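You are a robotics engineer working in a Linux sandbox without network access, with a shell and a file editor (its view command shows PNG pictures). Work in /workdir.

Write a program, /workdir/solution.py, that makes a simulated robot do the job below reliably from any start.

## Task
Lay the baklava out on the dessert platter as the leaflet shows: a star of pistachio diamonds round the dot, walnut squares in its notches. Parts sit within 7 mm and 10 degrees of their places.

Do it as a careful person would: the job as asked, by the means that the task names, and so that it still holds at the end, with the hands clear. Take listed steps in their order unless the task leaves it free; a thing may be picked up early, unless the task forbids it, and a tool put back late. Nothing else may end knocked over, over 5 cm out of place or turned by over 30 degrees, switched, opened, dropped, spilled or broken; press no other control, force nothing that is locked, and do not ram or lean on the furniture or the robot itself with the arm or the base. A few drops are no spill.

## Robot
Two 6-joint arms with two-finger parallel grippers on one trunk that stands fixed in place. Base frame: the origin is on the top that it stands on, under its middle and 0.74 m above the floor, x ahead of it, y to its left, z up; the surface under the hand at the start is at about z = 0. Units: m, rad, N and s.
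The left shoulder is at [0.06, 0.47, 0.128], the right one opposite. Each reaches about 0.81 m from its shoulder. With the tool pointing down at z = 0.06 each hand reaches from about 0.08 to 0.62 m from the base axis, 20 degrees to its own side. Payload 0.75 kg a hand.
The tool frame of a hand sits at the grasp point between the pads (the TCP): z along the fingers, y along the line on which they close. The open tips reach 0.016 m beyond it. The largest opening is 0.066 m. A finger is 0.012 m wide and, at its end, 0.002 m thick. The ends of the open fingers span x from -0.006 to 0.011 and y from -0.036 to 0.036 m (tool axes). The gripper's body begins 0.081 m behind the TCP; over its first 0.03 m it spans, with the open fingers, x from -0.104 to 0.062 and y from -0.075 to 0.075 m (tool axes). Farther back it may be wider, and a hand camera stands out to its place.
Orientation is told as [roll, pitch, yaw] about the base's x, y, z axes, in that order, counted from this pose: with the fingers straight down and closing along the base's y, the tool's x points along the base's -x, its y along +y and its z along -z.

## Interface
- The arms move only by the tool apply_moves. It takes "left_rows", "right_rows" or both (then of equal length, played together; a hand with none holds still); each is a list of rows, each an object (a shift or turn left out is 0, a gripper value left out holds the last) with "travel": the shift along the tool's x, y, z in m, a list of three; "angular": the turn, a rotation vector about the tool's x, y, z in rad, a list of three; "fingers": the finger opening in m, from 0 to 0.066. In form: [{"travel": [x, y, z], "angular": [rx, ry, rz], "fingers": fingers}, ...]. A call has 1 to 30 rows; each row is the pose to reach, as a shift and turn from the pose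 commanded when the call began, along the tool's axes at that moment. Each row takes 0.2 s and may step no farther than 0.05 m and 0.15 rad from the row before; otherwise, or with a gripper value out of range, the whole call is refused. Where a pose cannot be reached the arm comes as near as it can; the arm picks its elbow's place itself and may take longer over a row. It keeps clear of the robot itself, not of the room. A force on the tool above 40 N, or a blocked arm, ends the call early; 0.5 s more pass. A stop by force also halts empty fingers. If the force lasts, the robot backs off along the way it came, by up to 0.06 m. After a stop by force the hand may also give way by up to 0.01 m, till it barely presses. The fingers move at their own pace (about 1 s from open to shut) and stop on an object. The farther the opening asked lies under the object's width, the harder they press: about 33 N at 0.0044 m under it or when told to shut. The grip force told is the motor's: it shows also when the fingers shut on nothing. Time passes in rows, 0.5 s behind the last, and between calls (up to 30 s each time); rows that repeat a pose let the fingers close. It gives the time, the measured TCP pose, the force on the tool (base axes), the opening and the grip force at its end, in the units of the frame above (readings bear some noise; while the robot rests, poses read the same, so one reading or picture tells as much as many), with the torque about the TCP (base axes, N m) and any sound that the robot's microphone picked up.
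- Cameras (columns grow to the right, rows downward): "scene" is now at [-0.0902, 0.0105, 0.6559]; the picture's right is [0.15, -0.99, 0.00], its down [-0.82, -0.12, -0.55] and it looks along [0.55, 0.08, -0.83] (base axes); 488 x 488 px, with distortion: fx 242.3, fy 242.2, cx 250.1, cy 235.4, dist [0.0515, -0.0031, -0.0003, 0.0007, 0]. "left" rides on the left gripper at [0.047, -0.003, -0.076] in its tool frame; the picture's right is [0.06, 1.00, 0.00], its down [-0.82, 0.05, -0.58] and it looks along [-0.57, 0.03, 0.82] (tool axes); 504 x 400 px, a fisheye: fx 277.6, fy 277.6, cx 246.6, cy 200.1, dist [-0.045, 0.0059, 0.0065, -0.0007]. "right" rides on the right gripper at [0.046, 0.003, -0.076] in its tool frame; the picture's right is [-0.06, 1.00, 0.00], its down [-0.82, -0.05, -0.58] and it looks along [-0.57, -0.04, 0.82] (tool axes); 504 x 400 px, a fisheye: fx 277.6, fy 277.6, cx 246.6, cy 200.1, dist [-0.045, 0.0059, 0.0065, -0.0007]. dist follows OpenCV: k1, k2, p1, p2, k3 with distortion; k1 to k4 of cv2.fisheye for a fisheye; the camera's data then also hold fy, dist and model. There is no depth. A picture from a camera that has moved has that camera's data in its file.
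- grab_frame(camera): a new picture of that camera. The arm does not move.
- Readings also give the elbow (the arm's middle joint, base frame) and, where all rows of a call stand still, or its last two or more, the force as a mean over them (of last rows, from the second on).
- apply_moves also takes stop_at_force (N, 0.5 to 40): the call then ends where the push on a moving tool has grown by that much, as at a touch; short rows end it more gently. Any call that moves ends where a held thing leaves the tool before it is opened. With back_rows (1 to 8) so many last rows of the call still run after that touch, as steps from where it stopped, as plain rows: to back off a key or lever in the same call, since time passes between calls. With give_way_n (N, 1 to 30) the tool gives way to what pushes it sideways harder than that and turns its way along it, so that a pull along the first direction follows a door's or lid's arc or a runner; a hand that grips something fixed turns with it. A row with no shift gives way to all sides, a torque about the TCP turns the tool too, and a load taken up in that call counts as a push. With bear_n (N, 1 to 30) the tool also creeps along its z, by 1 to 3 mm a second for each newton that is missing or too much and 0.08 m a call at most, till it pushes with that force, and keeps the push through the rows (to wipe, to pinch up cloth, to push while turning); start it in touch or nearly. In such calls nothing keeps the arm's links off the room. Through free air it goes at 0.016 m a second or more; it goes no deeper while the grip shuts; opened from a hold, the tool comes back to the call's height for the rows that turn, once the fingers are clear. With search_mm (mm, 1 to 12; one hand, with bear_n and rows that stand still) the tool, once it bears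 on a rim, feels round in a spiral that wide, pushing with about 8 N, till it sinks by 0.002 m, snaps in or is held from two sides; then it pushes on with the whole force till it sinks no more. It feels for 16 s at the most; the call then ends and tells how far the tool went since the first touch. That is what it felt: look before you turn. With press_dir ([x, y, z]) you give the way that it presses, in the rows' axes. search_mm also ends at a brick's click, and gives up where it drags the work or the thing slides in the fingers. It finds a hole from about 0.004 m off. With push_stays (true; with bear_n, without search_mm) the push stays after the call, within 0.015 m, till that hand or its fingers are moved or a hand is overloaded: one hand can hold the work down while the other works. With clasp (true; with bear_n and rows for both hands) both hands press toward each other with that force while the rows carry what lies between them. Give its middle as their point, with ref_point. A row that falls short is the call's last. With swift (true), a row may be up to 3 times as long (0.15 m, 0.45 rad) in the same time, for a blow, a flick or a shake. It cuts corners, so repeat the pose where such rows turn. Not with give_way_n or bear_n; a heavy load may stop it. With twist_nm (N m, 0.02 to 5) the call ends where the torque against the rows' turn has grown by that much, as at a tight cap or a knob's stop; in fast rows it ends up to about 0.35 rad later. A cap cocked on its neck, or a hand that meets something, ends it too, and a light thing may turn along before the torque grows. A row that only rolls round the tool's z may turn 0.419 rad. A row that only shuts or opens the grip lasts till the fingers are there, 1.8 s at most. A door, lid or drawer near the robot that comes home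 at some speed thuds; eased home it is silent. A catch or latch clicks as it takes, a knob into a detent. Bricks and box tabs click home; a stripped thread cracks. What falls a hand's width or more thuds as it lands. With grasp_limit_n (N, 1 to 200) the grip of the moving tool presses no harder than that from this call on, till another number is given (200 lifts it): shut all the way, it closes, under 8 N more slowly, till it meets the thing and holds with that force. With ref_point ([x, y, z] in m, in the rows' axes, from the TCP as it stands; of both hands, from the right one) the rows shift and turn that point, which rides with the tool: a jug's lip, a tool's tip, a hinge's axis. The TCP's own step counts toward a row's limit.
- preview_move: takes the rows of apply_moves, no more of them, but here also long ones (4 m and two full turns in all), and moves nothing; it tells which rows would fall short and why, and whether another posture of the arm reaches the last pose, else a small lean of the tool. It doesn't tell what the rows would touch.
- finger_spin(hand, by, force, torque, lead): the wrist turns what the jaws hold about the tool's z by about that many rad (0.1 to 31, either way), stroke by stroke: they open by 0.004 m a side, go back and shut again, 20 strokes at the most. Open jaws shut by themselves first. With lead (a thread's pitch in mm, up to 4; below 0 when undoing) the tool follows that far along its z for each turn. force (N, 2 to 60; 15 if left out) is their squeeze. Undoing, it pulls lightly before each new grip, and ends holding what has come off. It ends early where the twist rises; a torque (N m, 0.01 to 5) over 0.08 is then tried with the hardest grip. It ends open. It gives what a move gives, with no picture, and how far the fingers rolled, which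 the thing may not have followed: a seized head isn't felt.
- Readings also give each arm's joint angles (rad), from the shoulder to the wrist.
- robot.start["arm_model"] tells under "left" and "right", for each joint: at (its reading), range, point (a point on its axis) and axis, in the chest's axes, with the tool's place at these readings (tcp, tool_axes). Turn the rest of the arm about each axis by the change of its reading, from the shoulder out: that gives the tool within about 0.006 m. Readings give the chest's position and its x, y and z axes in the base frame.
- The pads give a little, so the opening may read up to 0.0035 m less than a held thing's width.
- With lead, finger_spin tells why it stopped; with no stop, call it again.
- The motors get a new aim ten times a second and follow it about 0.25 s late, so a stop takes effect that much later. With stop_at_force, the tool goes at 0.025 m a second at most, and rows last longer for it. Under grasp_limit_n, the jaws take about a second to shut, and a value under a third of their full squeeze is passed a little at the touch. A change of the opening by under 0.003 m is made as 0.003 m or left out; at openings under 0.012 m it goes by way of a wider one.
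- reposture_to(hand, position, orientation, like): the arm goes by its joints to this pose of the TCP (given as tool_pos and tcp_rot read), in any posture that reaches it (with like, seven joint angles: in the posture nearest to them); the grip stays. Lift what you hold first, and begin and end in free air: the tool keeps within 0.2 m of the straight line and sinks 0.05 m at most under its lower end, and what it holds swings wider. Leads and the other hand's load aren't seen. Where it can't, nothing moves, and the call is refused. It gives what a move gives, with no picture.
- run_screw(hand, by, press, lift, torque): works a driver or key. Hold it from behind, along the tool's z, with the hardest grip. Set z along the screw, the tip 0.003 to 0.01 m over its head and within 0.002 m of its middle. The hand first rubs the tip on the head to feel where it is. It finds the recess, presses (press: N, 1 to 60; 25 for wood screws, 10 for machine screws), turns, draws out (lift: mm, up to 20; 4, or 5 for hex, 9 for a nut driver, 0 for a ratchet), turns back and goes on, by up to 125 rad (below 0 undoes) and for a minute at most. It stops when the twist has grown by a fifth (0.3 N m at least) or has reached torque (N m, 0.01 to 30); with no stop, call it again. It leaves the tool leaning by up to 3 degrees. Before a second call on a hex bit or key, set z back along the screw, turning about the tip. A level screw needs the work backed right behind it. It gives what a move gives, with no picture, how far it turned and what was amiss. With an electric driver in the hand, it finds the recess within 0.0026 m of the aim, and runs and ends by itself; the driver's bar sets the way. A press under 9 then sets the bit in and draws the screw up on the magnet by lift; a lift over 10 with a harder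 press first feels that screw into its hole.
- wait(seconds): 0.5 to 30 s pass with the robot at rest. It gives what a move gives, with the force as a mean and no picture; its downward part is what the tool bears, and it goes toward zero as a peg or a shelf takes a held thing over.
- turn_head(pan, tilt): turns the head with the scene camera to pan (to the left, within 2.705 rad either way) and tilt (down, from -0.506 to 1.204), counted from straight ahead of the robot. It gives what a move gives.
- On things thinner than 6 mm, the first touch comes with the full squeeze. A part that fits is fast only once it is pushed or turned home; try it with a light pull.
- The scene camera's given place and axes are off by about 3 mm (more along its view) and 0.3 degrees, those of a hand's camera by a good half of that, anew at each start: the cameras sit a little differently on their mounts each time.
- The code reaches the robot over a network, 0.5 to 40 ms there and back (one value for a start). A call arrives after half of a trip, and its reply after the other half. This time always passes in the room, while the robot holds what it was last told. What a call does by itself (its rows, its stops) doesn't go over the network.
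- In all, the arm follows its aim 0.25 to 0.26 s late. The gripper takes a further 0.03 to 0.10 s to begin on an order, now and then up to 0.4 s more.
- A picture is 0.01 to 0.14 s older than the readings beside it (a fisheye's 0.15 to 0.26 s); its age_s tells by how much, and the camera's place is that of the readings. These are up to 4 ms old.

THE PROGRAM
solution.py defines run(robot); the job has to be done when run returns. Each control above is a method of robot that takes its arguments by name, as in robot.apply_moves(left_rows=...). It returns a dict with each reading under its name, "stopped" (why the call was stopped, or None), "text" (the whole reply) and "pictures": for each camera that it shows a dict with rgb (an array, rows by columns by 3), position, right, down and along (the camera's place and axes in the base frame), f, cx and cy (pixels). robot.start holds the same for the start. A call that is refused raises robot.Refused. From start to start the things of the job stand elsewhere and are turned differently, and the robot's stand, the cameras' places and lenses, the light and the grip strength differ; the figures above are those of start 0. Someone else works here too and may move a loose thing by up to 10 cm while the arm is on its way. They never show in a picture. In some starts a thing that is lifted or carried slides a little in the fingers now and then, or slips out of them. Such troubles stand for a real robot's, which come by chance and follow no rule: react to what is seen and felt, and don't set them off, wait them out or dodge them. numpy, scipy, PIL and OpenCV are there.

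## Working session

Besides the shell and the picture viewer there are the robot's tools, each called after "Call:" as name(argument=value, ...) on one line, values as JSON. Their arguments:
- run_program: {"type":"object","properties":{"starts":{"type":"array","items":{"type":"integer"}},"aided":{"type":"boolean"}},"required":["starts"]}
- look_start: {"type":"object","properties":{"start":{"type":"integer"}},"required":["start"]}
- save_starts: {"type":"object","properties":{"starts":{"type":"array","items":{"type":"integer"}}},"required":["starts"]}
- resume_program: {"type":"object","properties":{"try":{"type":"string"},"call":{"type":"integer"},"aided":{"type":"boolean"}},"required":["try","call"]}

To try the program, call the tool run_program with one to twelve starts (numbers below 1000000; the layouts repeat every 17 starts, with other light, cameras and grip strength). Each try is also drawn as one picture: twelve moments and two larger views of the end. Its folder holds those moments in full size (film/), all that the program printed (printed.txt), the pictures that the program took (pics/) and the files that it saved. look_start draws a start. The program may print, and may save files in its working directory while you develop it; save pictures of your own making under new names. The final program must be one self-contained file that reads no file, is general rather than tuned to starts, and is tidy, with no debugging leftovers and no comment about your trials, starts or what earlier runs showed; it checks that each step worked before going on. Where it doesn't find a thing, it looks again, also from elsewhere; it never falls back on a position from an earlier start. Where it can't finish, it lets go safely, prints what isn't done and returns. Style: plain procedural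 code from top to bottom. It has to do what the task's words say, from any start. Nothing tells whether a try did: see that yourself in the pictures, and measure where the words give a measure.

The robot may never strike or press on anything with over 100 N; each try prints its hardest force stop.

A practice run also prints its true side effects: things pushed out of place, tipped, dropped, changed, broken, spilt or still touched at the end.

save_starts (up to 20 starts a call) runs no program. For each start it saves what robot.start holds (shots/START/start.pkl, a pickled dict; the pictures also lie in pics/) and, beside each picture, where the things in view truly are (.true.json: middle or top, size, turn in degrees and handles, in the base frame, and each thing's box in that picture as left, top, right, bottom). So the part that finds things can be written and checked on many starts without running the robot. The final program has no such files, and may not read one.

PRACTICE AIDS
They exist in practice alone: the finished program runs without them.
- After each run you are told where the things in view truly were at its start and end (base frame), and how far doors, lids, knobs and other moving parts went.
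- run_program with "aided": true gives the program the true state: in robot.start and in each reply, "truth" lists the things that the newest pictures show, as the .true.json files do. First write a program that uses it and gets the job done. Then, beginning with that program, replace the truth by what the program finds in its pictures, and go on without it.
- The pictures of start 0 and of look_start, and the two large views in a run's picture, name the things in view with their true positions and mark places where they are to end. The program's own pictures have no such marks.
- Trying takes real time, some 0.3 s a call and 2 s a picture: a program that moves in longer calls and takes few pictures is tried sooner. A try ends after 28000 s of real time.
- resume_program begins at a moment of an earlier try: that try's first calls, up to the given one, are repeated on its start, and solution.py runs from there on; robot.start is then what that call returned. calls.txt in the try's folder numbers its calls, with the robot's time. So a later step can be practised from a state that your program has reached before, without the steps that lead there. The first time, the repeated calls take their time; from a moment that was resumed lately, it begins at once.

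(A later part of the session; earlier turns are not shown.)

View /workdir/v/a.png

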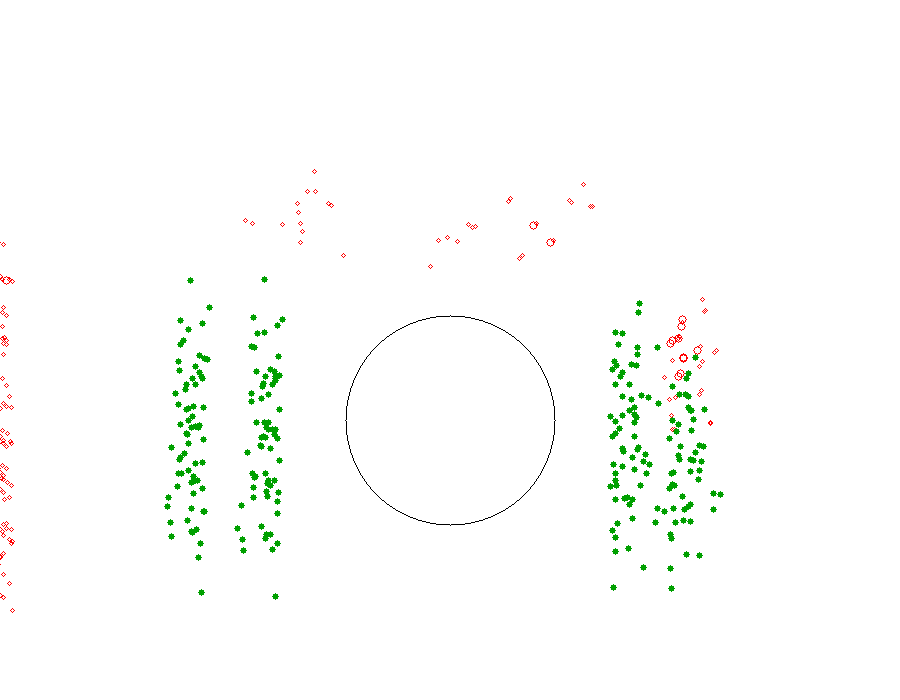

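```bash
cd /workdir && wc -l src/*.py && cat src/a_base.py src/b_move.py
```

```text
  172 src/a_base.py
  241 src/b_move.py
  356 src/c_see.py
  219 src/d_plan.py
  432 src/e_job.py
   74 src/z_dev.py
 1494 total
"""Lays baklava out on the dessert platter: a star of eight pistachio diamonds round the dot and
eight walnut squares in its notches, in the order of the leaflet.

Poses are 4 x 4 matrices. A piece's frame sits in the middle of its top, with x along its long
diagonal. The platter's frame sits on its dot, with x along a point of the star.
"""
import cv2
import numpy as np
from numpy.linalg import inv, norm
from scipy.ndimage import gaussian_filter1d, map_coordinates, minimum_filter1d, uniform_filter1d
from scipy.sparse.csgraph import dijkstra
from scipy.spatial.transform import Rotation

# The things (m).
HALF_DIAGONALS = {"pistachio": (0.0377, 0.0156), "walnut": (0.0297, 0.0297)}
SYMMETRY = {"pistachio": np.pi, "walnut": np.pi / 2}
PIECE_HEIGHT = 0.0256
TRAY_TOPS = 0.004 + PIECE_HEIGHT
FLOOR_Z = 0.008
RING_RADIUS = 0.115
RIM_RADIUS = 0.1492
RIM_RISE = 0.008

# The key pattern on the platter's rim: two of its waves (per turn), from 0.129 m outward, mm by mm.
RIM_WAVES = {56: np.array([1, 4, 8, 4, -3, 0, 4, 5, -1j, -4j, -5j, 2j, 3j, -2j, -13j, -4j]) / 20,
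             32: np.array([1, 2, 4, 4, 3, 4, 7, 8, 8, 8, 6, 4, 3, 3, 2, 0]) / 20}
RIM_WAVES_TURN = np.radians(-0.6)

# The leaflet: kind, distance from the dot and directions (degrees) of each step's pieces.
STEPS = [("pistachio", 0.0427, (0, 90, 180, 270)),
         ("pistachio", 0.0427, (45, 135, 225, 315)),
         ("walnut", 0.0786, (22.5, 112.5, 202.5, 292.5)),
         ("walnut", 0.0786, (67.5, 157.5, 247.5, 337.5))]

# The star is laid a little wide, so that each piece finds room between its neighbours (share, m, rad).
LOOSENESS = 0.027
MOST_SHIFT = 0.004
LASTING_SHIFT = 0.002
BODY_ROOM = 0.0035
PLACE_TOLERANCE = (0.006, np.radians(8))

# When to give up: moves in all, and failed moves in a row.
MOST_MOVES = 60
MOST_FAILURES = 5

# The arm and the gripper (m, N).
JOINTS = [0, 1, 3, 4, 5, 6]
TOOL_DOWN = np.diag([-1.0, 1.0, -1.0, 1.0])
WRIST_TO_TCP = 0.2
ARM_LENGTH = 0.606
SWING_RANGE = (-1.05, 1.325)
FULL_OPENING = 0.066
PAD_X = 0.0038
TIP_Z = 0.0155
TIP_THICKNESS = 0.002
TIP_CORNERS = [(PAD_X - 0.0055, 0, TIP_Z), (PAD_X + 0.0055, 0, TIP_Z)]
FINGER_TAPER = 0.35
GRIP_DEPTH = 0.0056
GRIP_FORCE = 3.0
LEAST_PLAY = 0.0013
FINGER_SWING = 0.006
TIP_CLEARANCE = 0.0036
CARRY_HEIGHT = 0.042
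LINE_UP_HEIGHT = 0.02
LEANS = np.radians([0, 8, -8, 16, -16, 24, -24])
ALL_LEANS = np.r_[LEANS, np.radians([32, -32, 40, -40])]
BODY_CORNERS = [(x, y, -0.081) for x in (-0.104, 0.085) for y in (-0.075, 0.075)]
HANDOVER_COST = 1.2

# How far a fitted pose may stray from the expected one, along and about x, y and z (m, rad).
UNKNOWN = (0.02, 0.02, 0.01, 0.05, 0.05, 0.2)
ON_LEVEL = (0.02, 0.02, 0.0005, 0.005, 0.005, 0.2)
NEARLY_LEVEL = (0.02, 0.02, 0.004, 0.015, 0.015, 0.2)
IN_HAND = (0.02, 0.02, 0.003, 0.03, 0.03, 0.1)
ASKEW = (0.02, 0.02, 0.01, 0.25, 0.25, 0.2)


# ---------------------------------------------------------------- geometry

def pose(position=(0, 0, 0), turn=(0, 0, 0)):
    frame = np.eye(4)
    frame[:3, :3] = cv2.Rodrigues(np.array(turn, float))[0]
    frame[:3, 3] = position
    return frame


def level(x, y, z, yaw=0.0):
    return pose((x, y, z), (0, 0, yaw))


def raised(frame, height):
    return pose((0, 0, height)) @ frame


def apply(frame, points):
    return np.asarray(points) @ frame[:3, :3].T + frame[:3, 3]


def turn_of(frame):
    return Rotation.from_matrix(frame[:3, :3]).as_rotvec()


def difference(goal, frame):
    """The shift and the turn from one pose to another."""
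    return np.r_[goal[:3, 3] - frame[:3, 3], turn_of(goal @ inv(frame))]


def yaw_of(frame):
    return np.arctan2(frame[1, 0], frame[0, 0])


def tilt_of(frame):
    """By how much a pose's z axis leans from the vertical."""
    return np.arcsin(min(norm(frame[:2, 2]), 1.0))


def apart(first, second):
    """Horizontal distance between two poses."""
    return norm(first[:2, 3] - second[:2, 3])


def wrap(angle, period=2 * np.pi):
    return (angle + period / 2) % period - period / 2


def unit(vectors):
    return vectors / norm(vectors, axis=-1, keepdims=True)


def circle(count):
    angles = np.arange(count) * 2 * np.pi / count
    return np.c_[np.cos(angles), np.sin(angles), np.zeros(count)]


def corners(kind):
    long, short = HALF_DIAGONALS[kind]
    return np.array([[long, 0, 0], [0, short, 0], [-long, 0, 0], [0, -short, 0]])


def face_normals(kind):
    long, short = HALF_DIAGONALS[kind]
    return unit(np.array([[short, long, 0], [-short, long, 0], [-short, -long, 0], [short, -long, 0]]))


def width_of(kind):
    return 2 * face_normals(kind)[0] @ corners(kind)[0]


def outline(piece):
    return apply(piece["pose"], corners(piece["kind"]))[:, :2]


def gap(first, second, shifts=np.zeros(2)):
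    """Clear distance between two parallelograms (negative if they overlap), the first one shifted."""
    sides = np.vstack([first - np.roll(first, 1, 0), second - np.roll(second, 1, 0)])
    axes = unit(sides[:, ::-1] * [1, -1]).T
    return ((second @ axes).min(0) - (first @ axes).max(0) - shifts @ axes).max(-1)


def coincide(first, second):
    """Whether two fits are of the same piece, lying the same way."""
    step = inv(first["pose"]) @ second["pose"]
    turn = max(tilt_of(step), abs(wrap(yaw_of(step), SYMMETRY[first["kind"]])))
    return first["kind"] == second["kind"] and norm(step[:3, 3]) < 0.007 and turn < 0.17


def turned_like(kind, frame, model):
    """Of the poses that leave a piece looking the same, the one that is turned most like the model."""
    yaw = yaw_of(inv(frame) @ model)
    return frame @ level(0, 0, 0, yaw - wrap(yaw, SYMMETRY[kind]))


# ---------------------------------------------------------------- arms

def make_arm(robot, name):
    """Everything that is known about one arm; the camera's mount, tilt and drop are refined later."""
    start = robot.start
    model = start["arm_model"][name]
    chest = np.array(start["chest position"])
    tool = pose(np.array(model["tcp"]) + chest)
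    tool[:3, :3] = Rotation.from_matrix(np.array(model["tool_axes"]).T).as_matrix()
    arm = {"name": name, "tool": tool,
           "at": np.array(model["at"])[JOINTS],
           "limits": np.array(model["range"])[JOINTS],
           "points": np.array(model["point"])[JOINTS] + chest,
           "axes": unit(np.array(model["axis"])[JOINTS]),
           "shoulder": np.array(model["point"][1]) + chest,
           "tilt": np.zeros(3), "drop": 0.0, "learnt": np.zeros((2, 6)),
           "parked": False, "load": None}
    note_readings(arm, start)
    arm["mount"] = inv(arm["read"]) @ camera_pose(start["pictures"][name])
    return arm


def forward(arm, q):
    """The tool's pose and the Jacobian at these joint angles."""
    frame, points, axes = np.eye(4), [], []
    for point, axis, angle in zip(arm["points"], arm["axes"], q - arm["at"]):
        points.append(apply(frame, point))
        axes.append(frame[:3, :3] @ axis)
        frame = frame @ pose(point, axis * angle) @ pose(-point)
    frame = frame @ arm["tool"]
    return frame, np.vstack([np.cross(axes, frame[:3, 3] - points).T, np.transpose(axes)])


def inverse(arm, goal, q):
    """The joint angles near q that give the tool this pose."""
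    for _ in range(40):
        frame, jacobian = forward(arm, q)
        miss = difference(goal, frame)
        if abs(miss).max() < 1e-6:
            break
        step = np.linalg.lstsq(jacobian, miss, rcond=1e-4)[0]
        q = q + step * min(1.0, 0.3 / abs(step).max())
    return np.r_[q[:5], wrap(q[5])]


def wrist_offset(arm, tool):
    return apply(tool, (0, 0, -WRIST_TO_TCP)) - arm["shoulder"]


def azimuth(arm, tool):
    offset = wrist_offset(arm, tool)
    return np.arctan2(offset[1], offset[0])


def roll_of(arm, tool):
    return wrap(yaw_of(tool @ TOOL_DOWN) - azimuth(arm, tool))


def corrected(arm, tool, sign):
    """From the motors' reading to the true pose (sign 1) or back (sign -1)."""
    tilt = apply(level(0, 0, 0, azimuth(arm, tool)), arm["tilt"])
    frame = pose(turn=sign * tilt) @ tool
    frame[:3, 3] = tool[:3, 3] - [0, 0, sign * arm["drop"]]
    return frame


def tool_pose(arm):
    return corrected(arm, arm["read"], 1)


def in_reach(arm, tool, spare=0.0):
    """Whether the trunk, the elbow, the shoulder and the wrist allow this pose, with some length to spare."""
    tool = corrected(arm, tool, -1)
    offset = wrist_offset(arm, tool)
    length = norm(offset) + spare
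    inward = -np.sign(arm["shoulder"][1]) * azimuth(arm, tool) + 2.5 * spare
    if not (0.18 < length < ARM_LENGTH - 0.007 and SWING_RANGE[0] < inward < SWING_RANGE[1]):
        return False
    shoulder = np.arccos(offset[2] / length) - np.arccos(length / ARM_LENGTH)
    return shoulder < arm["limits"][1, 1] - 0.02 and abs(roll_of(arm, tool)) < 2.85 - 20 * spare


def note_readings(arm, reply):
    """Blends the read joint angles and the read pose, which err in different ways."""
    name = arm["name"]
    turn = Rotation.from_euler("xyz", reply[name + "_tcp_rot"]).as_rotvec()
    read = pose(reply[name + "_tool_pos"], turn) @ TOOL_DOWN
    q = np.array(reply[name + "_joint angles"])[JOINTS]
    frame, jacobian = forward(arm, q)
    weighted = jacobian.T * [12, 12, 12, 0.5, 0.5, 0.5]
    arm["q"] = q + np.linalg.solve(weighted @ jacobian + np.eye(6), weighted @ difference(read, frame))
    arm["read"] = forward(arm, arm["q"])[0]
    arm["opening"] = reply[name + "_width"]


def lag(arm, q, way):
    """How far from its command each joint comes to rest after turning up (1), down (-1) or not (0).

    Gravity and friction give two edges; between them a joint doesn't move."""
    extra = norm(wrist_offset(arm, forward(arm, q)[0])[:2]) - 0.45
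    up = np.array([-4.3, 6 + 26 * extra, 4 + 7 * extra, -1.5, -2, -5.2]) / 1000 + arm["learnt"][0]
    down = np.array([4.3, 29 + 80 * extra, 18 + 12 * extra, 1.5, 2, 5.2]) / 1000 + arm["learnt"][1]
    return (up + down) / 2 + way * (up - down) / 2


def resting_aim(arm):
    """The command under which the arm rests where it is."""
    return forward(arm, np.clip(arm["q"] - lag(arm, arm["q"], 0), *arm["limits"].T))[0]


def set_aim(robot, arm, aim):
    """Goes to a pose by the joints, after which the commanded pose is known exactly."""
    orientation = Rotation.from_matrix((aim @ TOOL_DOWN)[:3, :3]).as_euler("xyz")
    like = np.insert(inverse(arm, aim, arm["q"]), 2, 0.0)
    try:
        note_readings(arm, robot.reposture_to(hand=arm["name"], position=aim[:3, 3].tolist(),
                                              orientation=orientation.tolist(), like=like.tolist()))
        arm["aim"] = aim
    except robot.Refused:
        arm["aim"] = resting_aim(arm)


def renew_aim(robot, arm):
    """Takes up a known command where the arm stands."""
    arm["learnt"] = np.zeros((2, 6))
    set_aim(robot, arm, resting_aim(arm))


def drifted(arm):
    """Whether the robot's command has strayed from the one noted here, which shows as a one-sided lag."""
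    return abs(arm["learnt"].mean(0)).max() > 0.007


def recover(robot, arm):
    """After a move that ended early: rises into free air and takes up a known command again."""
    up = arm["read"][2, :3]
    rows = [{"travel": (up * height).tolist()} for height in (0.01, 0.03, 0.05)]
    note_readings(arm, robot.apply_moves(**{arm["name"] + "_rows": rows}))
    renew_aim(robot, arm)


def play(robot, arm, commands, openings, **options):
    """Plays joint commands as rows. Tells whether the arm went through them all."""
    arm["parked"] = False
    for first in range(0, len(commands), 24):
        aims = [forward(arm, q)[0] for q in commands[first:first + 24]]
        rows = []
        for aim, opening in zip(aims, openings[first:]):
            step = inv(arm["aim"]) @ aim
            rows.append({"travel": step[:3, 3].tolist(), "angular": turn_of(step).tolist()})
            if opening is not None:
                rows[-1]["fingers"] = float(opening)
        try:
            reply = robot.apply_moves(**{arm["name"] + "_rows": rows}, **options)
        except robot.Refused:
            return False
        arm["aim"] = aims[-1]
        note_readings(arm, reply)
        off = arm["q"] - commands[first + len(aims) - 1] - lag(arm, arm["q"], 0)
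        if reply["stopped"] or abs(off).max() > 0.08:
            recover(robot, arm)
            return False
    return True


def straight_path(arm, q, goal):
    """Joint angles, one set a row, that ease the tool along a straight line to the goal."""
    q_goal = inverse(arm, goal, q)
    frames = [forward(arm, between)[0] for between in np.linspace(q, q_goal, 7)]
    length = norm(goal[:3, 3] - frames[0][:3, 3])
    turn = 6 * max(norm(turn_of(inv(first) @ second)) for first, second in zip(frames, frames[1:]))
    count, paces = int(np.sqrt(length / 0.004)), np.zeros(1)
    while paces.sum() < max(length / 0.032, turn / 0.125, abs(q_goal - q)[:3].max() / 0.12, 0.1):
        count += 1
        paces = np.minimum(np.minimum(np.arange(count) + 1, count - np.arange(count)) / 3.5, 1)
    path = [q]
    for share in np.cumsum(paces) / paces.sum():
        between = q + share * (q_goal - q)
        frame = forward(arm, between)[0]
        frame[:3, 3] = (1 - share) * frames[0][:3, 3] + share * goal[:3, 3]
        path.append(inverse(arm, frame, between))


def travel(robot, arm, *goals, opening=None, touching=False):
    """Moves the tool through these poses, leading each joint by its lag. Free moves refine that lag."""
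    if not all(in_reach(arm, goal) for goal in goals):
        return False
    q, commands = arm["q"], []
    for goal in goals:
        path = straight_path(arm, q, corrected(arm, goal, -1))
        ways = np.sign(np.diff(path, axis=0)) * (np.ptp(path, axis=0) > 0.001)
        commands += [at - lag(arm, at, way) for at, way in zip(path, [ways[0], *ways])]
        q = path[-1]
    commands.append(commands[-1])
    if not play(robot, arm, commands, [opening] * len(commands)):
        return False
    if not touching:
        change = np.clip(0.45 * (arm["q"] - q), -0.003, 0.003) * np.array([ways[-1] > 0, ways[-1] < 0])
        arm["learnt"] = np.clip(arm["learnt"] + change, -0.02, 0.02)
    return True


def settle(robot, arm, *goals, within=0.0012, opening=None):
    """Travels, then repeats the last pose until the readings agree with it."""
    for _ in range(3):
        if not travel(robot, arm, *goals, opening=opening):
            return False
        if norm(difference(goals[-1], tool_pose(arm)) * [1, 1, 0.6, 0.03, 0.03, 0.03]) < within:
            break
        goals = goals[-1:]
    return True


def set_fingers(robot, arm, opening):
    """Takes the lead off the joints, so that they don't creep, and works the fingers gently."""
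    rest = arm["q"] - lag(arm, arm["q"], 0)
    return play(robot, arm, [rest, rest, rest], [None, opening, opening], grasp_limit_n=GRIP_FORCE)


def rise(robot, arm, height):
    """Lifts the tool straight up, or as far as it reaches."""
    for part in (1.0, 0.75, 0.5, 0.25):
        goal = raised(tool_pose(arm), part * height)
        if in_reach(arm, goal):
            return travel(robot, arm, goal)
    return False


def park_pose(arm):
    return level(*(arm["shoulder"][:2] + [0.26, 0]), 0.22) @ TOOL_DOWN


def park(robot, arm):
    """Takes a hand out of the other one's way and out of the scene camera's view."""
    if not arm["parked"]:
        arm["parked"] = travel(robot, arm, park_pose(arm))
    if drifted(arm):
        renew_aim(robot, arm)
```

```bash
cd /workdir && cat src/c_see.py
```

```text
# ---------------------------------------------------------------- pictures

def camera_pose(picture):
    frame = pose(picture["position"])
    axes = np.array([picture["right"], picture["down"], picture["along"]]).T
    frame[:3, :3] = Rotation.from_matrix(axes).as_matrix()
    return frame


def make_view(picture, eye):
    """A picture with its lens and pose, and the channels that the measurements work on."""
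    rgb = np.asarray(picture["rgb"], np.float32)
    red, blue = rgb[..., 0], rgb[..., 2]
    lens = np.array([[picture["f"], 0, picture["cx"]], [0, picture["fy"], picture["cy"]], [0, 0, 1]])
    clear = np.zeros(red.shape, np.uint8)
    clear[2:-2, 2:-2] = 1
    return {"eye": eye, "lens": lens, "dist": np.array(picture["dist"], float),
            "fisheye": picture["model"] == "fisheye", "inside": clear.copy(), "clear": clear,
            "red": red, "blue": blue, "golden": (red - blue) / (red + 10), "light": np.log(red + 100)}


def without_lines(image):
    """The image with its thin dark lines painted over."""
    return cv2.morphologyEx(image, cv2.MORPH_CLOSE, cv2.getStructuringElement(cv2.MORPH_ELLIPSE, (13, 13)))


def project(view, points):
    """Pixels of points that are given in the camera's frame."""
    across = norm(points[..., :2], axis=-1, keepdims=True) + 1e-12
    angle = np.arctan2(across, points[..., 2:])
    if view["fisheye"]:
        radius, terms = np.minimum(angle, 1.4), view["dist"]
    else:
        radius, terms = np.tan(np.minimum(angle, 1.1)), view["dist"][[0, 1, 4]]
    radius = radius * np.polyval([*terms[::-1], 1], radius ** 2)
    return points[..., :2] / across * radius * np.diag(view["lens"])[:2] + view["lens"][:2, 2]


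def pixels_of(view, frame, points):
    return project(view, apply(inv(view["eye"]) @ frame, points))


def sample(image, pixels):
    return map_coordinates(image, [pixels[..., 1], pixels[..., 0]], order=1, output=np.float32)


def cover(view, pixels):
    """Marks a polygon of the picture as hidden."""
    polygon = [np.round(pixels).astype(np.int32)]
    cv2.fillPoly(view["clear"], polygon, 0)
    cv2.polylines(view["clear"], polygon, True, 0, 3)


def finger_outline(opening):
    """One finger's silhouette in the tool frame, from its knuckle over its tip to its root."""
    points = [(22, 90, -30), (17.3, 17.4, -25), (12.9, 9, -4), (8.82, 1.2, 15.45), (8.82, 0, 15.45),
              (-1.26, 0, 15.45), (-6.04, 0.8, -4), (-20, 5, -60), (-20, 90, -76)]
    return np.array(points) / 1000 + [0, opening / 2, 0]


def hand_view(arm, picture):
    view = make_view(picture, tool_pose(arm) @ arm["mount"])
    points = finger_outline(arm["opening"])
    dense = np.linspace(points, np.roll(points, -1, 0), 8, axis=1).reshape(-1, 3)
    for side in (1, -1):
        cover(view, pixels_of(view, tool_pose(arm), dense * [1, side, 1]))
    return view


def look(robot, arm):
    return hand_view(arm, robot.grab_frame(camera=arm["name"])["pictures"][arm["name"]])


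def from_above(view, image, frame, half, step):
    """The image laid onto the frame's xy plane (rows along x), and where that shows something."""
    ticks = np.arange(-round(half / step), round(half / step) + 1) * step
    points = np.stack(np.broadcast_arrays(ticks[:, None], ticks, 0.0), -1)
    pixels = pixels_of(view, frame, points).astype(np.float32)
    flat = cv2.remap(image, pixels[..., 0], pixels[..., 1], cv2.INTER_LINEAR)
    clear = cv2.remap(view["clear"], pixels[..., 0], pixels[..., 1], cv2.INTER_NEAREST)
    return flat, clear.astype(np.float32), ticks


def in_sight(view, frame, points):
    return sample(view["clear"], pixels_of(view, frame, points)) > 0.99


def profiles(view, image, frame, points, normals, window, order):
    """How much the image falls (order 1) or how high it is (order 0) along each normal.

    Also gives the lines of sight to these spots, in the camera's frame."""
    offsets = np.linspace(-window, window, 81)
    spots = apply(inv(view["eye"]) @ frame, points[:, None] + offsets[:, None] * normals[:, None])
    pixels = project(view, spots)
    per_pixel = 80 / np.median(norm(pixels[:, -1] - pixels[:, 0], axis=1))
    strength = gaussian_filter1d(sample(image, pixels), 0.7 * per_pixel, order=order, mode="nearest")
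    strength *= (-per_pixel) ** order * (sample(view["clear"], pixels) > 0.99)
    return np.maximum(strength, 0), unit(spots)


def peaks_of(strength, sights, least, weights=1.0):
    """The line of sight to each profile's peak, and whether that is strong enough."""
    best, rows = (strength * weights).argmax(1), np.arange(len(strength))
    beside = np.minimum(strength[rows, np.maximum(best - 1, 0)], strength[rows, np.minimum(best + 1, 80)])
    return sights[rows, best], (beside > least) & (best > 2) & (best < 78)


def align(view, frame, points, normals, sights, weights, prior, spread, slack):
    """Moves the frame until its edge points lie on the lines of sight, held to the prior by spread.

    Gives the frame and each point's miss; misses beyond slack count less and less."""
    tangents = np.cross(normals, [0, 0, 1])
    stiffness = 1 / np.square(spread)
    for _ in range(5):
        eye = inv(frame) @ view["eye"]
        across = unit(np.cross(sights @ eye[:3, :3].T, tangents))
        miss = (across * (points - eye[:3, 3])).sum(1)
        slopes = np.c_[across, np.cross(points, across)]
        weighted = slopes.T * weights / (1 + (miss / slack) ** 2) / 0.0005 ** 2
        away = inv(prior) @ frame
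        step = -np.linalg.solve(weighted @ slopes + np.diag(stiffness),
                                weighted @ miss + stiffness * np.r_[away[:3, 3], turn_of(away)])
        frame = frame @ pose(step[:3], step[3:])
    return frame, abs(miss)


def pixel_size(view, frame):
    return norm(view["eye"][:3, 3] - frame[:3, 3]) / view["lens"][0, 0]


def calibrate_mount(arm, picture):
    """Finds where the camera really sits from the outlines of the fingers before a bright ground."""
    points = finger_outline(arm["opening"])
    edges = [points[pair, :] * [1, side, 1] for side in (1, -1) for pair in ([2, 3], [4, 5], [5, 6])]
    mount = arm["mount"].copy()
    for window in (9, 6, 4, 2.5, 2):
        view = make_view(picture, mount)
        light = np.log(np.maximum(view["red"], view["blue"]) + 40)
        offsets = np.linspace(-window, window, 81)
        slopes, misses = [], []
        for (first, last), side in zip(edges, np.repeat([1, -1], 3)):
            spots = first + np.linspace(0.2, 0.85, 12)[:, None] * (last - first)
            pixels = pixels_of(view, pose(), spots)
            outward = unit((pixels[-1] - pixels[0])[::-1] * [-side, side])
            profile = sample(light, pixels[:, None] + offsets[:, None] * outward)
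            step = gaussian_filter1d(profile, 28 / window, order=1, mode="nearest") * 40 / window
            moved = [pixels_of(view, pose(-0.001 * axis), spots) for axis in np.eye(3)]
            good = step.max(1) > 0.08
            slopes.append(((np.array(moved) - pixels) @ outward).T[good])
            misses.append(offsets[step.argmax(1)][good])
        slopes, misses, shift = np.vstack(slopes), np.concatenate(misses), np.zeros(3)
        so_far = (mount - arm["mount"])[:3, 3] * 1000
        for _ in range(8):
            weighted = slopes.T / (1 + ((misses - slopes @ shift) / (window / 4)) ** 2)
            shift = np.linalg.solve(weighted @ slopes + 0.05 * np.eye(3), weighted @ misses - 0.05 * so_far)
        mount[:3, 3] += shift / 1000
    if (abs(misses - slopes @ shift) < 0.5).sum() < 40:
        return False
    arm["mount"] = mount
    return True


# ---------------------------------------------------------------- pieces

def piece_template(kind, yaw, step):
    """Weights of a band inside and a band outside a top's outline."""
    ticks = np.arange(-round(0.044 / step), round(0.044 / step) + 1) * step
    normals = apply(level(0, 0, 0, yaw), face_normals(kind))
    beyond = (ticks[:, None, None] * normals[:, 0] + ticks[:, None] * normals[:, 1]).max(-1)
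    beyond -= width_of(kind) / 2
    inside = np.exp(-0.5 * (beyond / step + 2.2) ** 2 / 1.2 ** 2)
    outside = np.exp(-0.5 * (beyond / step - 1.5) ** 2 / 0.9 ** 2)
    return (inside / inside.sum()).astype(np.float32), (outside / outside.sum()).astype(np.float32)


def match_pieces(view, plane, half, kinds, step=0.001):
    """Rough poses of the tops that lie in this plane, the clearest first."""
    golden, clear, ticks = from_above(view, view["golden"], plane, half, step)
    golden *= clear
    found = []
    for kind in kinds:
        yaws = np.arange(0, SYMMETRY[kind] - 0.01, np.radians(6))
        scores = []
        for yaw in yaws:
            means = []
            for band in piece_template(kind, yaw, step):
                shown = cv2.filter2D(clear, -1, band, borderType=cv2.BORDER_CONSTANT)
                means.append(cv2.filter2D(golden, -1, band, borderType=cv2.BORDER_CONSTANT) / (shown + 1e-3))
            scores.append((means[0] - means[1]) * shown * (shown > 0.55) * (means[0] > 0.3))
        best, score = np.argmax(scores, 0), np.max(scores, 0)
        peaks = (score == cv2.dilate(score, np.ones((15, 15), np.uint8))) & (score > 0.09)
        for row, column in np.argwhere(peaks):
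            frame = plane @ level(ticks[row], ticks[column], 0, yaws[best[row, column]])
            found.append({"kind": kind, "pose": frame, "score": score[row, column]})
    return sorted(found, key=lambda piece: -piece["score"])


def matches_near(view, plane, kinds):
    return [seed for seed in match_pieces(view, plane, 0.075, kinds) if apart(seed["pose"], plane) < 0.03][:3]


def fit_piece(view, piece, spread):
    """Fits a piece's top to its edges, and tells which share of them bears that out and which is in sight.

    Beyond an edge it gets paler (platter, tray) or darker (gap, side face). A side face in full view has
    dark layers of its own; there the edge at its foot helps to tell the top's edge from them."""
    ends = corners(piece["kind"])
    shares = np.linspace(0.12, 0.88, 16)[:, None]
    points = np.vstack([a + shares * (b - a) for a, b in zip(ends, np.roll(ends, -1, 0))])
    normals = np.repeat(face_normals(piece["kind"]), 16, 0)
    frame, pixel = piece["pose"], pixel_size(view, piece["pose"])
    for window, slack in ((0.003, 2.0), (0.002, 1.0), (0.001, 0.5)):
        eye = (inv(frame) @ view["eye"])[:3, 3]
        side_face = ((eye - points) * normals).sum(1, keepdims=True) / eye[2] * PIECE_HEIGHT / pixel
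        paler, sights = profiles(view, view["golden"], frame, points, normals, window + pixel, 1)
        darker = profiles(view, view["light"], frame, points, normals, window + pixel, 1)[0]
        foot = profiles(view, view["golden"], frame, points - [0, 0, PIECE_HEIGHT], normals, window + pixel, 1)[0]
        edge = paler + darker * np.where(side_face > 8, 0.2, 1.1)
        sights, good = peaks_of(edge, sights, 0.02, 0.03 + foot * (side_face > 0))
        frame, miss = align(view, frame, points, normals, sights, good, piece["pose"], spread, slack * pixel)
    support = (good & (miss < 0.0002 + 0.7 * pixel)).reshape(4, 16).mean(1)
    pinned = min(support[0::2].max(), support[1::2].max()) > 0.35
    return {"kind": piece["kind"], "pose": frame, "support": support.mean() * pinned,
            "shown": in_sight(view, frame, points + 2 * pixel * normals).mean()}


def cover_piece(view, piece, margin=0.001):
    top = corners(piece["kind"]) * (1 + 2 * margin / width_of(piece["kind"]))
    pixels = pixels_of(view, piece["pose"], np.vstack([top, top - [0, 0, PIECE_HEIGHT]]))
    cover(view, cv2.convexHull(pixels.astype(np.float32))[:, 0])


def find_pieces(view, plane, half, spread, known=()):
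    """The pieces whose tops lie in this plane, to within the spread; the known ones are tried as well."""
    seeds = [*known, *match_pieces(view, plane, half, HALF_DIAGONALS)]
    pieces = []
    for piece in sorted((fit_piece(view, seed, spread) for seed in seeds), key=lambda fit: -fit["support"]):
        if piece["support"] > max(0.5, 0.7 * piece["shown"]) and body_room(piece, pieces) > -0.003:
            pieces.append(piece)
    return pieces


def follow(view, piece, spread, least):
    """Finds a known piece again near its last pose, if this share of its edges bears it out."""
    view = dict(view, clear=view["inside"])
    lower = dict(piece, pose=raised(piece["pose"], -0.004))
    seeds = [piece, *matches_near(view, piece["pose"], [piece["kind"]]), lower]
    best = max((fit_piece(view, seed, spread) for seed in seeds), key=lambda fit: fit["support"])
    if best["support"] < least:
        return None
    return dict(best, pose=turned_like(piece["kind"], best["pose"], piece["pose"]))


def find_askew(view, near, kinds):
    """Fits of tops near a level pose that may lean or lie on other pieces, the best first."""
    planes = [near, raised(near, PIECE_HEIGHT), *(raised(near, 0.003) @ pose(turn=0.35 * way) for way in circle(6))]
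    seeds = [seed for plane in planes for seed in matches_near(view, plane, kinds)]
    fits = [fit_piece(view, fit_piece(view, seed, ASKEW), ASKEW) for seed in seeds]
    fits = [fit for fit in fits if fit["support"] > 0.7 and 0.018 < fit["pose"][2, 3] < 0.07]
    return sorted(fits, key=lambda fit: -fit["support"])


# ---------------------------------------------------------------- platter

def match_platter(view, near, half):
    """The likeliest pose of the platter's white disc within half of a pose."""
    step = 0.002
    plane = level(*near[:2, 3], FLOOR_Z + RIM_RISE)
    white = np.log(view["blue"] + 20)
    white, clear, ticks = from_above(view, white, plane, half + 0.16, step)
    white = cv2.GaussianBlur(cv2.morphologyEx(white, cv2.MORPH_CLOSE, np.ones((5, 5), np.uint8)), (0, 0), 1.0)
    rise_x, rise_y = np.gradient(white)
    scale = cv2.erode(clear, np.ones((5, 5), np.uint8)) / np.maximum(np.hypot(rise_x, rise_y), 0.12)
    x, y = np.mgrid[-82:83, -82:83] * step
    radius = np.hypot(x, y) + 1e-9
    band = np.exp(-0.5 * ((radius - RIM_RADIUS) / 0.003) ** 2) / radius
    votes = -sum(cv2.filter2D(rise * scale, -1, band * along, borderType=cv2.BORDER_CONSTANT)
                 for rise, along in ((rise_x, x), (rise_y, y)))
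    row, column = np.unravel_index(votes.argmax(), votes.shape)
    return level(near[0, 3] + ticks[row], near[1, 3] + ticks[column], FLOOR_Z, yaw_of(near))


def fit_platter(view, rough, spread):
    """Fits the platter to its outer edge and its blue ring: (how many points bear that out, pose)."""
    ways = circle(180)
    rim, ring = ways * RIM_RADIUS + [0, 0, RIM_RISE], ways * RING_RADIUS
    ground = without_lines(view["red"])
    plain = cv2.dilate(view["golden"], np.ones((5, 5), np.uint8)) < 0.42
    ink = (1 - view["red"] / (ground + 1)) * plain * (ground > 70)
    white = np.log(without_lines(view["blue"]) + 60)
    frame, pixel = rough, pixel_size(view, rough)
    for window, slack in ((0.012, 6.0), (0.009, 3.0), (0.006, 2.0), (0.004, 1.0), (0.002, 0.7)):
        to_rim, on_rim = peaks_of(*profiles(view, white, frame, rim, ways, window + pixel, 1), 0.06)
        to_ring, on_ring = peaks_of(*profiles(view, ink, frame, ring, ways, window + pixel, 0), 0.12)
        from_within = ways @ (inv(frame) @ view["eye"])[:3, 3] < RIM_RADIUS
        good = np.r_[on_rim & from_within, on_ring & (window < 0.008)]
        frame, miss = align(view, frame, np.vstack([rim, ring]), np.vstack([ways, ways]),
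                            np.vstack([to_rim, to_ring]), good * 0.5, rough, spread, slack * pixel)
    on_rim, on_ring = (good & (miss < 0.0003 + 0.6 * pixel)).reshape(2, -1).sum(1)
    shown = (from_within & in_sight(view, frame, rim)).sum()
    return (on_rim + on_ring) * (on_rim >= max(18, 0.6 * shown)), frame


def rim_turn(view, platter):
    """By how much the platter is turned from this pose, going by the pattern on its rim."""
    radii = (0.129 + 0.001 * np.arange(16))[:, None, None]
    points = circle(896) * radii + (0.005 + 0.3 * (radii - 0.138)) * [0, 0, 1]
    pixels = pixels_of(view, platter @ level(0, 0, 0, RIM_WAVES_TURN), points)
    shown = ((sample(view["clear"], pixels) > 0.99) & (sample(view["golden"], pixels) < 0.4)).all(0)
    shown = minimum_filter1d(shown, 17, mode="wrap")
    if shown.mean() < 0.04:
        return 0.0
    band = sample(view["red"], pixels)
    waves = np.fft.rfft((band / (uniform_filter1d(band, 16, mode="wrap") + 1) - 1) * shown) / shown.sum()
    fine, coarse = (waves[:, count] @ RIM_WAVES[count].conj() for count in (56, 32))
    if abs(fine) < 0.012:
        return 0.0
    turns = (np.arange(-3, 4) * 2 * np.pi - np.angle(fine)) / 56
    return turns[np.argmax((coarse * np.exp(32j * turns)).real / 0.03 - (turns / 0.14) ** 2)]


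def measure_platter(arm, view, world, spread):
    """Finds the platter in a hand's picture. As it lies level at a known height, it also shows how far
    the hand truly leans and hangs from its readings; the arm and the view are set right by that."""
    seeds = world["platter"], match_platter(view, world["platter"], 0.12)
    support, platter = max((fit_platter(view, seed, spread) for seed in seeds), key=lambda fit: fit[0])
    if support < 45:
        return False
    in_camera = inv(view["eye"]) @ platter
    arm["tilt"] += apply(level(0, 0, 0, -azimuth(arm, arm["read"])), np.cross(platter[:3, 2], [0, 0, 1]))
    arm["drop"] += (tool_pose(arm) @ arm["mount"] @ in_camera)[2, 3] - FLOOR_Z
    view["eye"] = tool_pose(arm) @ arm["mount"]
    platter = level(*(view["eye"] @ in_camera)[:2, 3], FLOOR_Z, yaw_of(world["platter"]))
    world["platter"] = platter @ level(0, 0, 0, rim_turn(view, platter))
    return True


def pieces_on_platter(view, world):
    """The pieces that stand on the platter, in its frame."""
    tops = raised(world["platter"], PIECE_HEIGHT)
    pieces = find_pieces(view, tops, 0.15, ON_LEVEL, [in_base(world, piece) for piece in world["laid"] + places()])
    return [on_platter(world, piece) for piece in pieces if apart(piece["pose"], tops) < 0.14]


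def pastry_blobs(view, world, pieces):
    """Where pastry shows on the platter that is none of these pieces, in the platter's frame."""
    for piece in pieces:
        cover_piece(view, in_base(world, piece), 0.002)
    golden, clear, ticks = from_above(view, view["golden"], raised(world["platter"], PIECE_HEIGHT), 0.14, 0.001)
    pastry = (golden > 0.4) & (clear > 0) & (np.hypot(ticks[:, None], ticks) < 0.13)
    pastry = cv2.morphologyEx(pastry.astype(np.uint8), cv2.MORPH_OPEN, np.ones((7, 7), np.uint8))
    _, _, stats, middles = cv2.connectedComponentsWithStats(pastry)
    return [level(*(ticks[0] + 0.001 * middle[::-1]), PIECE_HEIGHT)
            for stat, middle in zip(stats[1:], middles[1:]) if stat[cv2.CC_STAT_AREA] > 200]
```

```bash
cd /workdir && cat src/d_plan.py
```

```text
# ---------------------------------------------------------------- planning

def spot(kind, radius, direction, turn=0.0):
    """A piece's pose on the platter, in the platter's frame."""
    frame = level(0, 0, 0, np.radians(direction)) @ level(radius, 0, PIECE_HEIGHT, np.radians(turn))
    return {"kind": kind, "pose": frame}


def places():
    return [dict(spot(kind, radius, direction), step=step)
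            for step, (kind, radius, directions) in enumerate(STEPS) for direction in directions]


def handover_spots(kind):
    """Spots in the star's notches where a piece can wait, askew, for the other hand."""
    return [spot(kind, radius, 22.5 + 45 * notch, turn) for notch in range(8)
            for radius, turn in {"pistachio": [(0.095, 90), (0.08, 90)], "walnut": [(0.093, 45)]}[kind]]


def in_base(world, piece):
    return dict(piece, pose=world["platter"] @ piece["pose"])


def on_platter(world, piece):
    return dict(piece, pose=inv(world["platter"]) @ piece["pose"])


def off_place(piece, place):
    """How far (m) and by how much (rad) a piece lies off a place."""
    turn = wrap(yaw_of(piece["pose"]) - yaw_of(place["pose"]), SYMMETRY[place["kind"]])
    return apart(piece["pose"], place["pose"]), abs(turn)


def lies_flat(piece):
    """Whether a piece on the platter stands on its floor, neither leaning nor on top of others."""
    return tilt_of(piece["pose"]) < 0.1 and piece["pose"][2, 3] < PIECE_HEIGHT + 0.01


def fills(piece, place):
    distance, turn = off_place(piece, place)
    close = distance < PLACE_TOLERANCE[0] and turn < PLACE_TOLERANCE[1]
    return piece["kind"] == place["kind"] and close and lies_flat(piece)


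def open_places(laid):
    return [place for place in places() if not any(fills(piece, place) for piece in laid)]


def strays(laid):
    return [piece for piece in laid if not any(fills(piece, place) for place in places())]


def nearest_place(piece):
    return min((place for place in places() if place["kind"] == piece["kind"]),
               key=lambda place: apart(piece["pose"], place["pose"]))


def without(pieces, piece):
    return [other for other in pieces if not coincide(other, piece)]


def grasp_pose(kind, face, lean):
    """The tool's pose in the piece's frame: the pads on this face and the opposite one, at their middle."""
    normal = face_normals(kind)[face]
    facing = level(0, 0, -GRIP_DEPTH / 2, np.arctan2(normal[1], normal[0]) - np.pi / 2)
    return facing @ pose(turn=(0, -lean, 0)) @ TOOL_DOWN @ pose((-PAD_X, 0, GRIP_DEPTH / 2 - TIP_Z))


def finger_prints(piece, grasp):
    """The room that the two fingers take beside a piece, at the height of its top."""
    tips = apply(grasp, TIP_CORNERS)
    edges = np.array([[-0.23, 0, -1], [0.23, 0, -1]]) @ grasp[:3, :3].T
    lengths = -tips[:, 2:] / edges[:, 2:]
    across = unit(grasp[:3, 1] * [1, 1, 0])
    ends = tips + lengths * edges
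    ends -= np.outer(ends @ across, across)
    near = width_of(piece["kind"]) / 2
    far = near + TIP_THICKNESS + FINGER_TAPER * lengths.max()
    return [apply(piece["pose"], np.vstack([ends + near * way, ends[::-1] + far * way]))[:, :2]
            for way in (across, -across)]


def finger_room(piece, grasp, others):
    """How far the fingers can open on either side of a piece before they meet another."""
    return min((gap(finger, outline(other)) for finger in finger_prints(piece, grasp) for other in others),
               default=np.inf)


def body_room(piece, others, shifts=np.zeros(2)):
    room = np.full(shifts.shape[:-1], 0.02)
    for other in others:
        room = np.minimum(room, gap(outline(piece), outline(other), shifts))
    return room


def eased(place, others):
    """The place, shifted just enough to keep the piece clear of the others."""
    shifts = np.mgrid[-16:17, -16:17].reshape(2, -1).T * MOST_SHIFT / 16
    shifts = shifts[norm(shifts, axis=1) <= MOST_SHIFT]
    lack = np.maximum(BODY_ROOM - body_room(place, others, shifts), 0)
    cost = norm(shifts - LOOSENESS * place["pose"][:2, 3], axis=1) ** 2 + 8 * lack ** 2
    shift = np.r_[shifts[cost.argmin()], 0]
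    return dict(place, pose=pose(shift) @ place["pose"], shift=shift)


def has_room(place, others):
    return body_room(eased(place, others), others) > 0.0005


def drawn_in(landing):
    """An eased place with only a little of its shift left, for a piece that is in between its neighbours."""
    surplus = 1 - LASTING_SHIFT / max(norm(landing["shift"]), LASTING_SHIFT)
    return dict(landing, pose=pose(-surplus * landing["shift"]) @ landing["pose"])


def cheapest(options):
    """Of (cost, choice) pairs the one that costs least; (inf, None) if none can be done."""
    return min([(np.inf, None), *options], key=lambda option: option[0])


def reach_cost(arm, tool, spare):
    """Infinite where the hand can't both hover over this pose and come down to it, clear of the pieces."""
    if apply(tool, BODY_CORNERS)[:, 2].min() < FLOOR_Z + PIECE_HEIGHT + 0.008:
        return np.inf
    if not (in_reach(arm, tool, spare) and in_reach(arm, raised(tool, CARRY_HEIGHT), spare)):
        return np.inf
    return 0.1 * abs(roll_of(arm, tool)) + 2000 * max(norm(wrist_offset(arm, tool)) - 0.555, 0) ** 2


def best_landing(arm, world, place, grasp, spare):
    """The best way round to set a piece that is held so down at a place: (cost, the piece as it will stand)."""
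    landings = [dict(place, pose=place["pose"] @ level(0, 0, 0, turn))
                for turn in np.arange(0, 2 * np.pi - 0.01, SYMMETRY[place["kind"]])]
    return cheapest((reach_cost(arm, world["platter"] @ landing["pose"] @ grasp, spare), landing)
                    for landing in landings)


def best_grasp(arm, world, piece, around, place, leans=LEANS):
    """The best grasp with which this arm takes a piece, from among those around it, to a place: (cost, grasp)."""
    options = []
    for lean in leans:
        for face in range(4):
            grasp = grasp_pose(piece["kind"], face, lean)
            cost = 4 * abs(lean) + reach_cost(arm, piece["pose"] @ grasp, 0.006)
            if cost < cheapest(options)[0]:
                cost += 200 * max(0.004 - finger_room(piece, grasp, around), 0)
                options.append((cost + best_landing(arm, world, place, grasp, 0.006)[0], grasp))
    return cheapest(options)


def free_spots(kind, others, place):
    """The handover spots that are free, and clear of the place that is to be filled."""
    return [waiting for waiting in handover_spots(kind) if body_room(waiting, [*others, place]) > 0.002]


def plan_move(arms, world, piece, around, place, others):
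    """How a piece gets on its way to a place: (arm, grasp, where it is set down), or None.

    If no grasp reaches both with ease, it is first set down on the platter, to be taken anew from there."""
    options = []
    for arm in arms:
        cost, grasp = best_grasp(arm, world, piece, around, place)
        options.append((cost - HANDOVER_COST, (arm, grasp, place)))
    beside = [in_base(world, other) for other in others]
    for giver in arms:
        for waiting in free_spots(piece["kind"], others, place):
            if cheapest(options)[0] > 0 and body_room(in_base(world, waiting), [piece]) > 0:
                cost, grasp = best_grasp(giver, world, piece, around, waiting, ALL_LEANS)
                if cost < cheapest(options)[0]:
                    cost += min(best_grasp(taker, world, in_base(world, waiting), beside, place)[0] for taker in arms)
                    options.append((cost, (giver, grasp, waiting)))
    return cheapest(options)[1]


def way_round(arm, world, landing, goal):
    """The tool's poses up to a goal over the landing. They lead round the laid pieces rather than over them."""
    ring = apply(world["platter"], np.vstack([0.12 * circle(16), 0.16 * circle(16)]))
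    stops = [pose((*(point - goal[:3, 3])[:2], 0)) @ goal for point in ring]
    stops = [stop for stop in stops if in_reach(arm, stop, 0.015) and abs(roll_of(arm, stop) - roll_of(arm, goal)) < 1]
    stops = [tool_pose(arm), *stops, goal]
    shifts = np.array([(stop - goal)[:2, 3] for stop in stops])
    legs = np.linspace(shifts[:, None], shifts, 24)
    over = body_room(in_base(world, landing), [in_base(world, piece) for piece in world["laid"]], legs) < -0.006
    costs = 0.06 + norm(legs[-1] - legs[0], axis=-1) * (1 + 8 * over.mean(0))
    before = dijkstra(costs, indices=0, return_predecessors=True)[1]
    way = [len(stops) - 1]
    while before[way[0]] > 0:
        way.insert(0, before[way[0]])
    return [stops[index] for index in way]


def due_places(world):
    """The open places of the leaflet's first unfinished step, from the far side to the near one."""
    todo = open_places(world["laid"])
    return sorted((place for place in todo if place["step"] == todo[0]["step"]),
                  key=lambda place: -apart(in_base(world, place)["pose"], world["source"]))


def move_on_platter(world):
    """The piece on the platter to move before a new one is fetched, and its place; or None.

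    First comes a piece that lies askew, then a stray that the step can use, then one that is in the way."""
    laid, due = world["laid"], due_places(world)
    for piece in sorted(laid, key=lambda piece: -piece["pose"][2, 3]):
        if not lies_flat(piece):
            clear = [place for place in [*due, *handover_spots(piece["kind"])] if has_room(place, laid)]
            choices = [*clear, *open_places(laid), nearest_place(piece)]
            return piece, next(place for place in choices if place["kind"] == piece["kind"])
    pairs = [(stray, place) for place in due for stray in strays(laid)
             if stray["kind"] == place["kind"] and has_room(place, without(laid, stray))]
    if pairs:
        return min(pairs, key=lambda pair: min(apart(pair[0]["pose"], pair[1]["pose"]), 0.013))
    if any(has_room(place, laid) for place in due):
        return None
    neighbours = [piece for piece in laid if not coincide(nearest_place(piece), due[0])] or laid
    blocker = min(neighbours, key=lambda piece: body_room(piece, due[:1]))
    return blocker, nearest_place(blocker)
```

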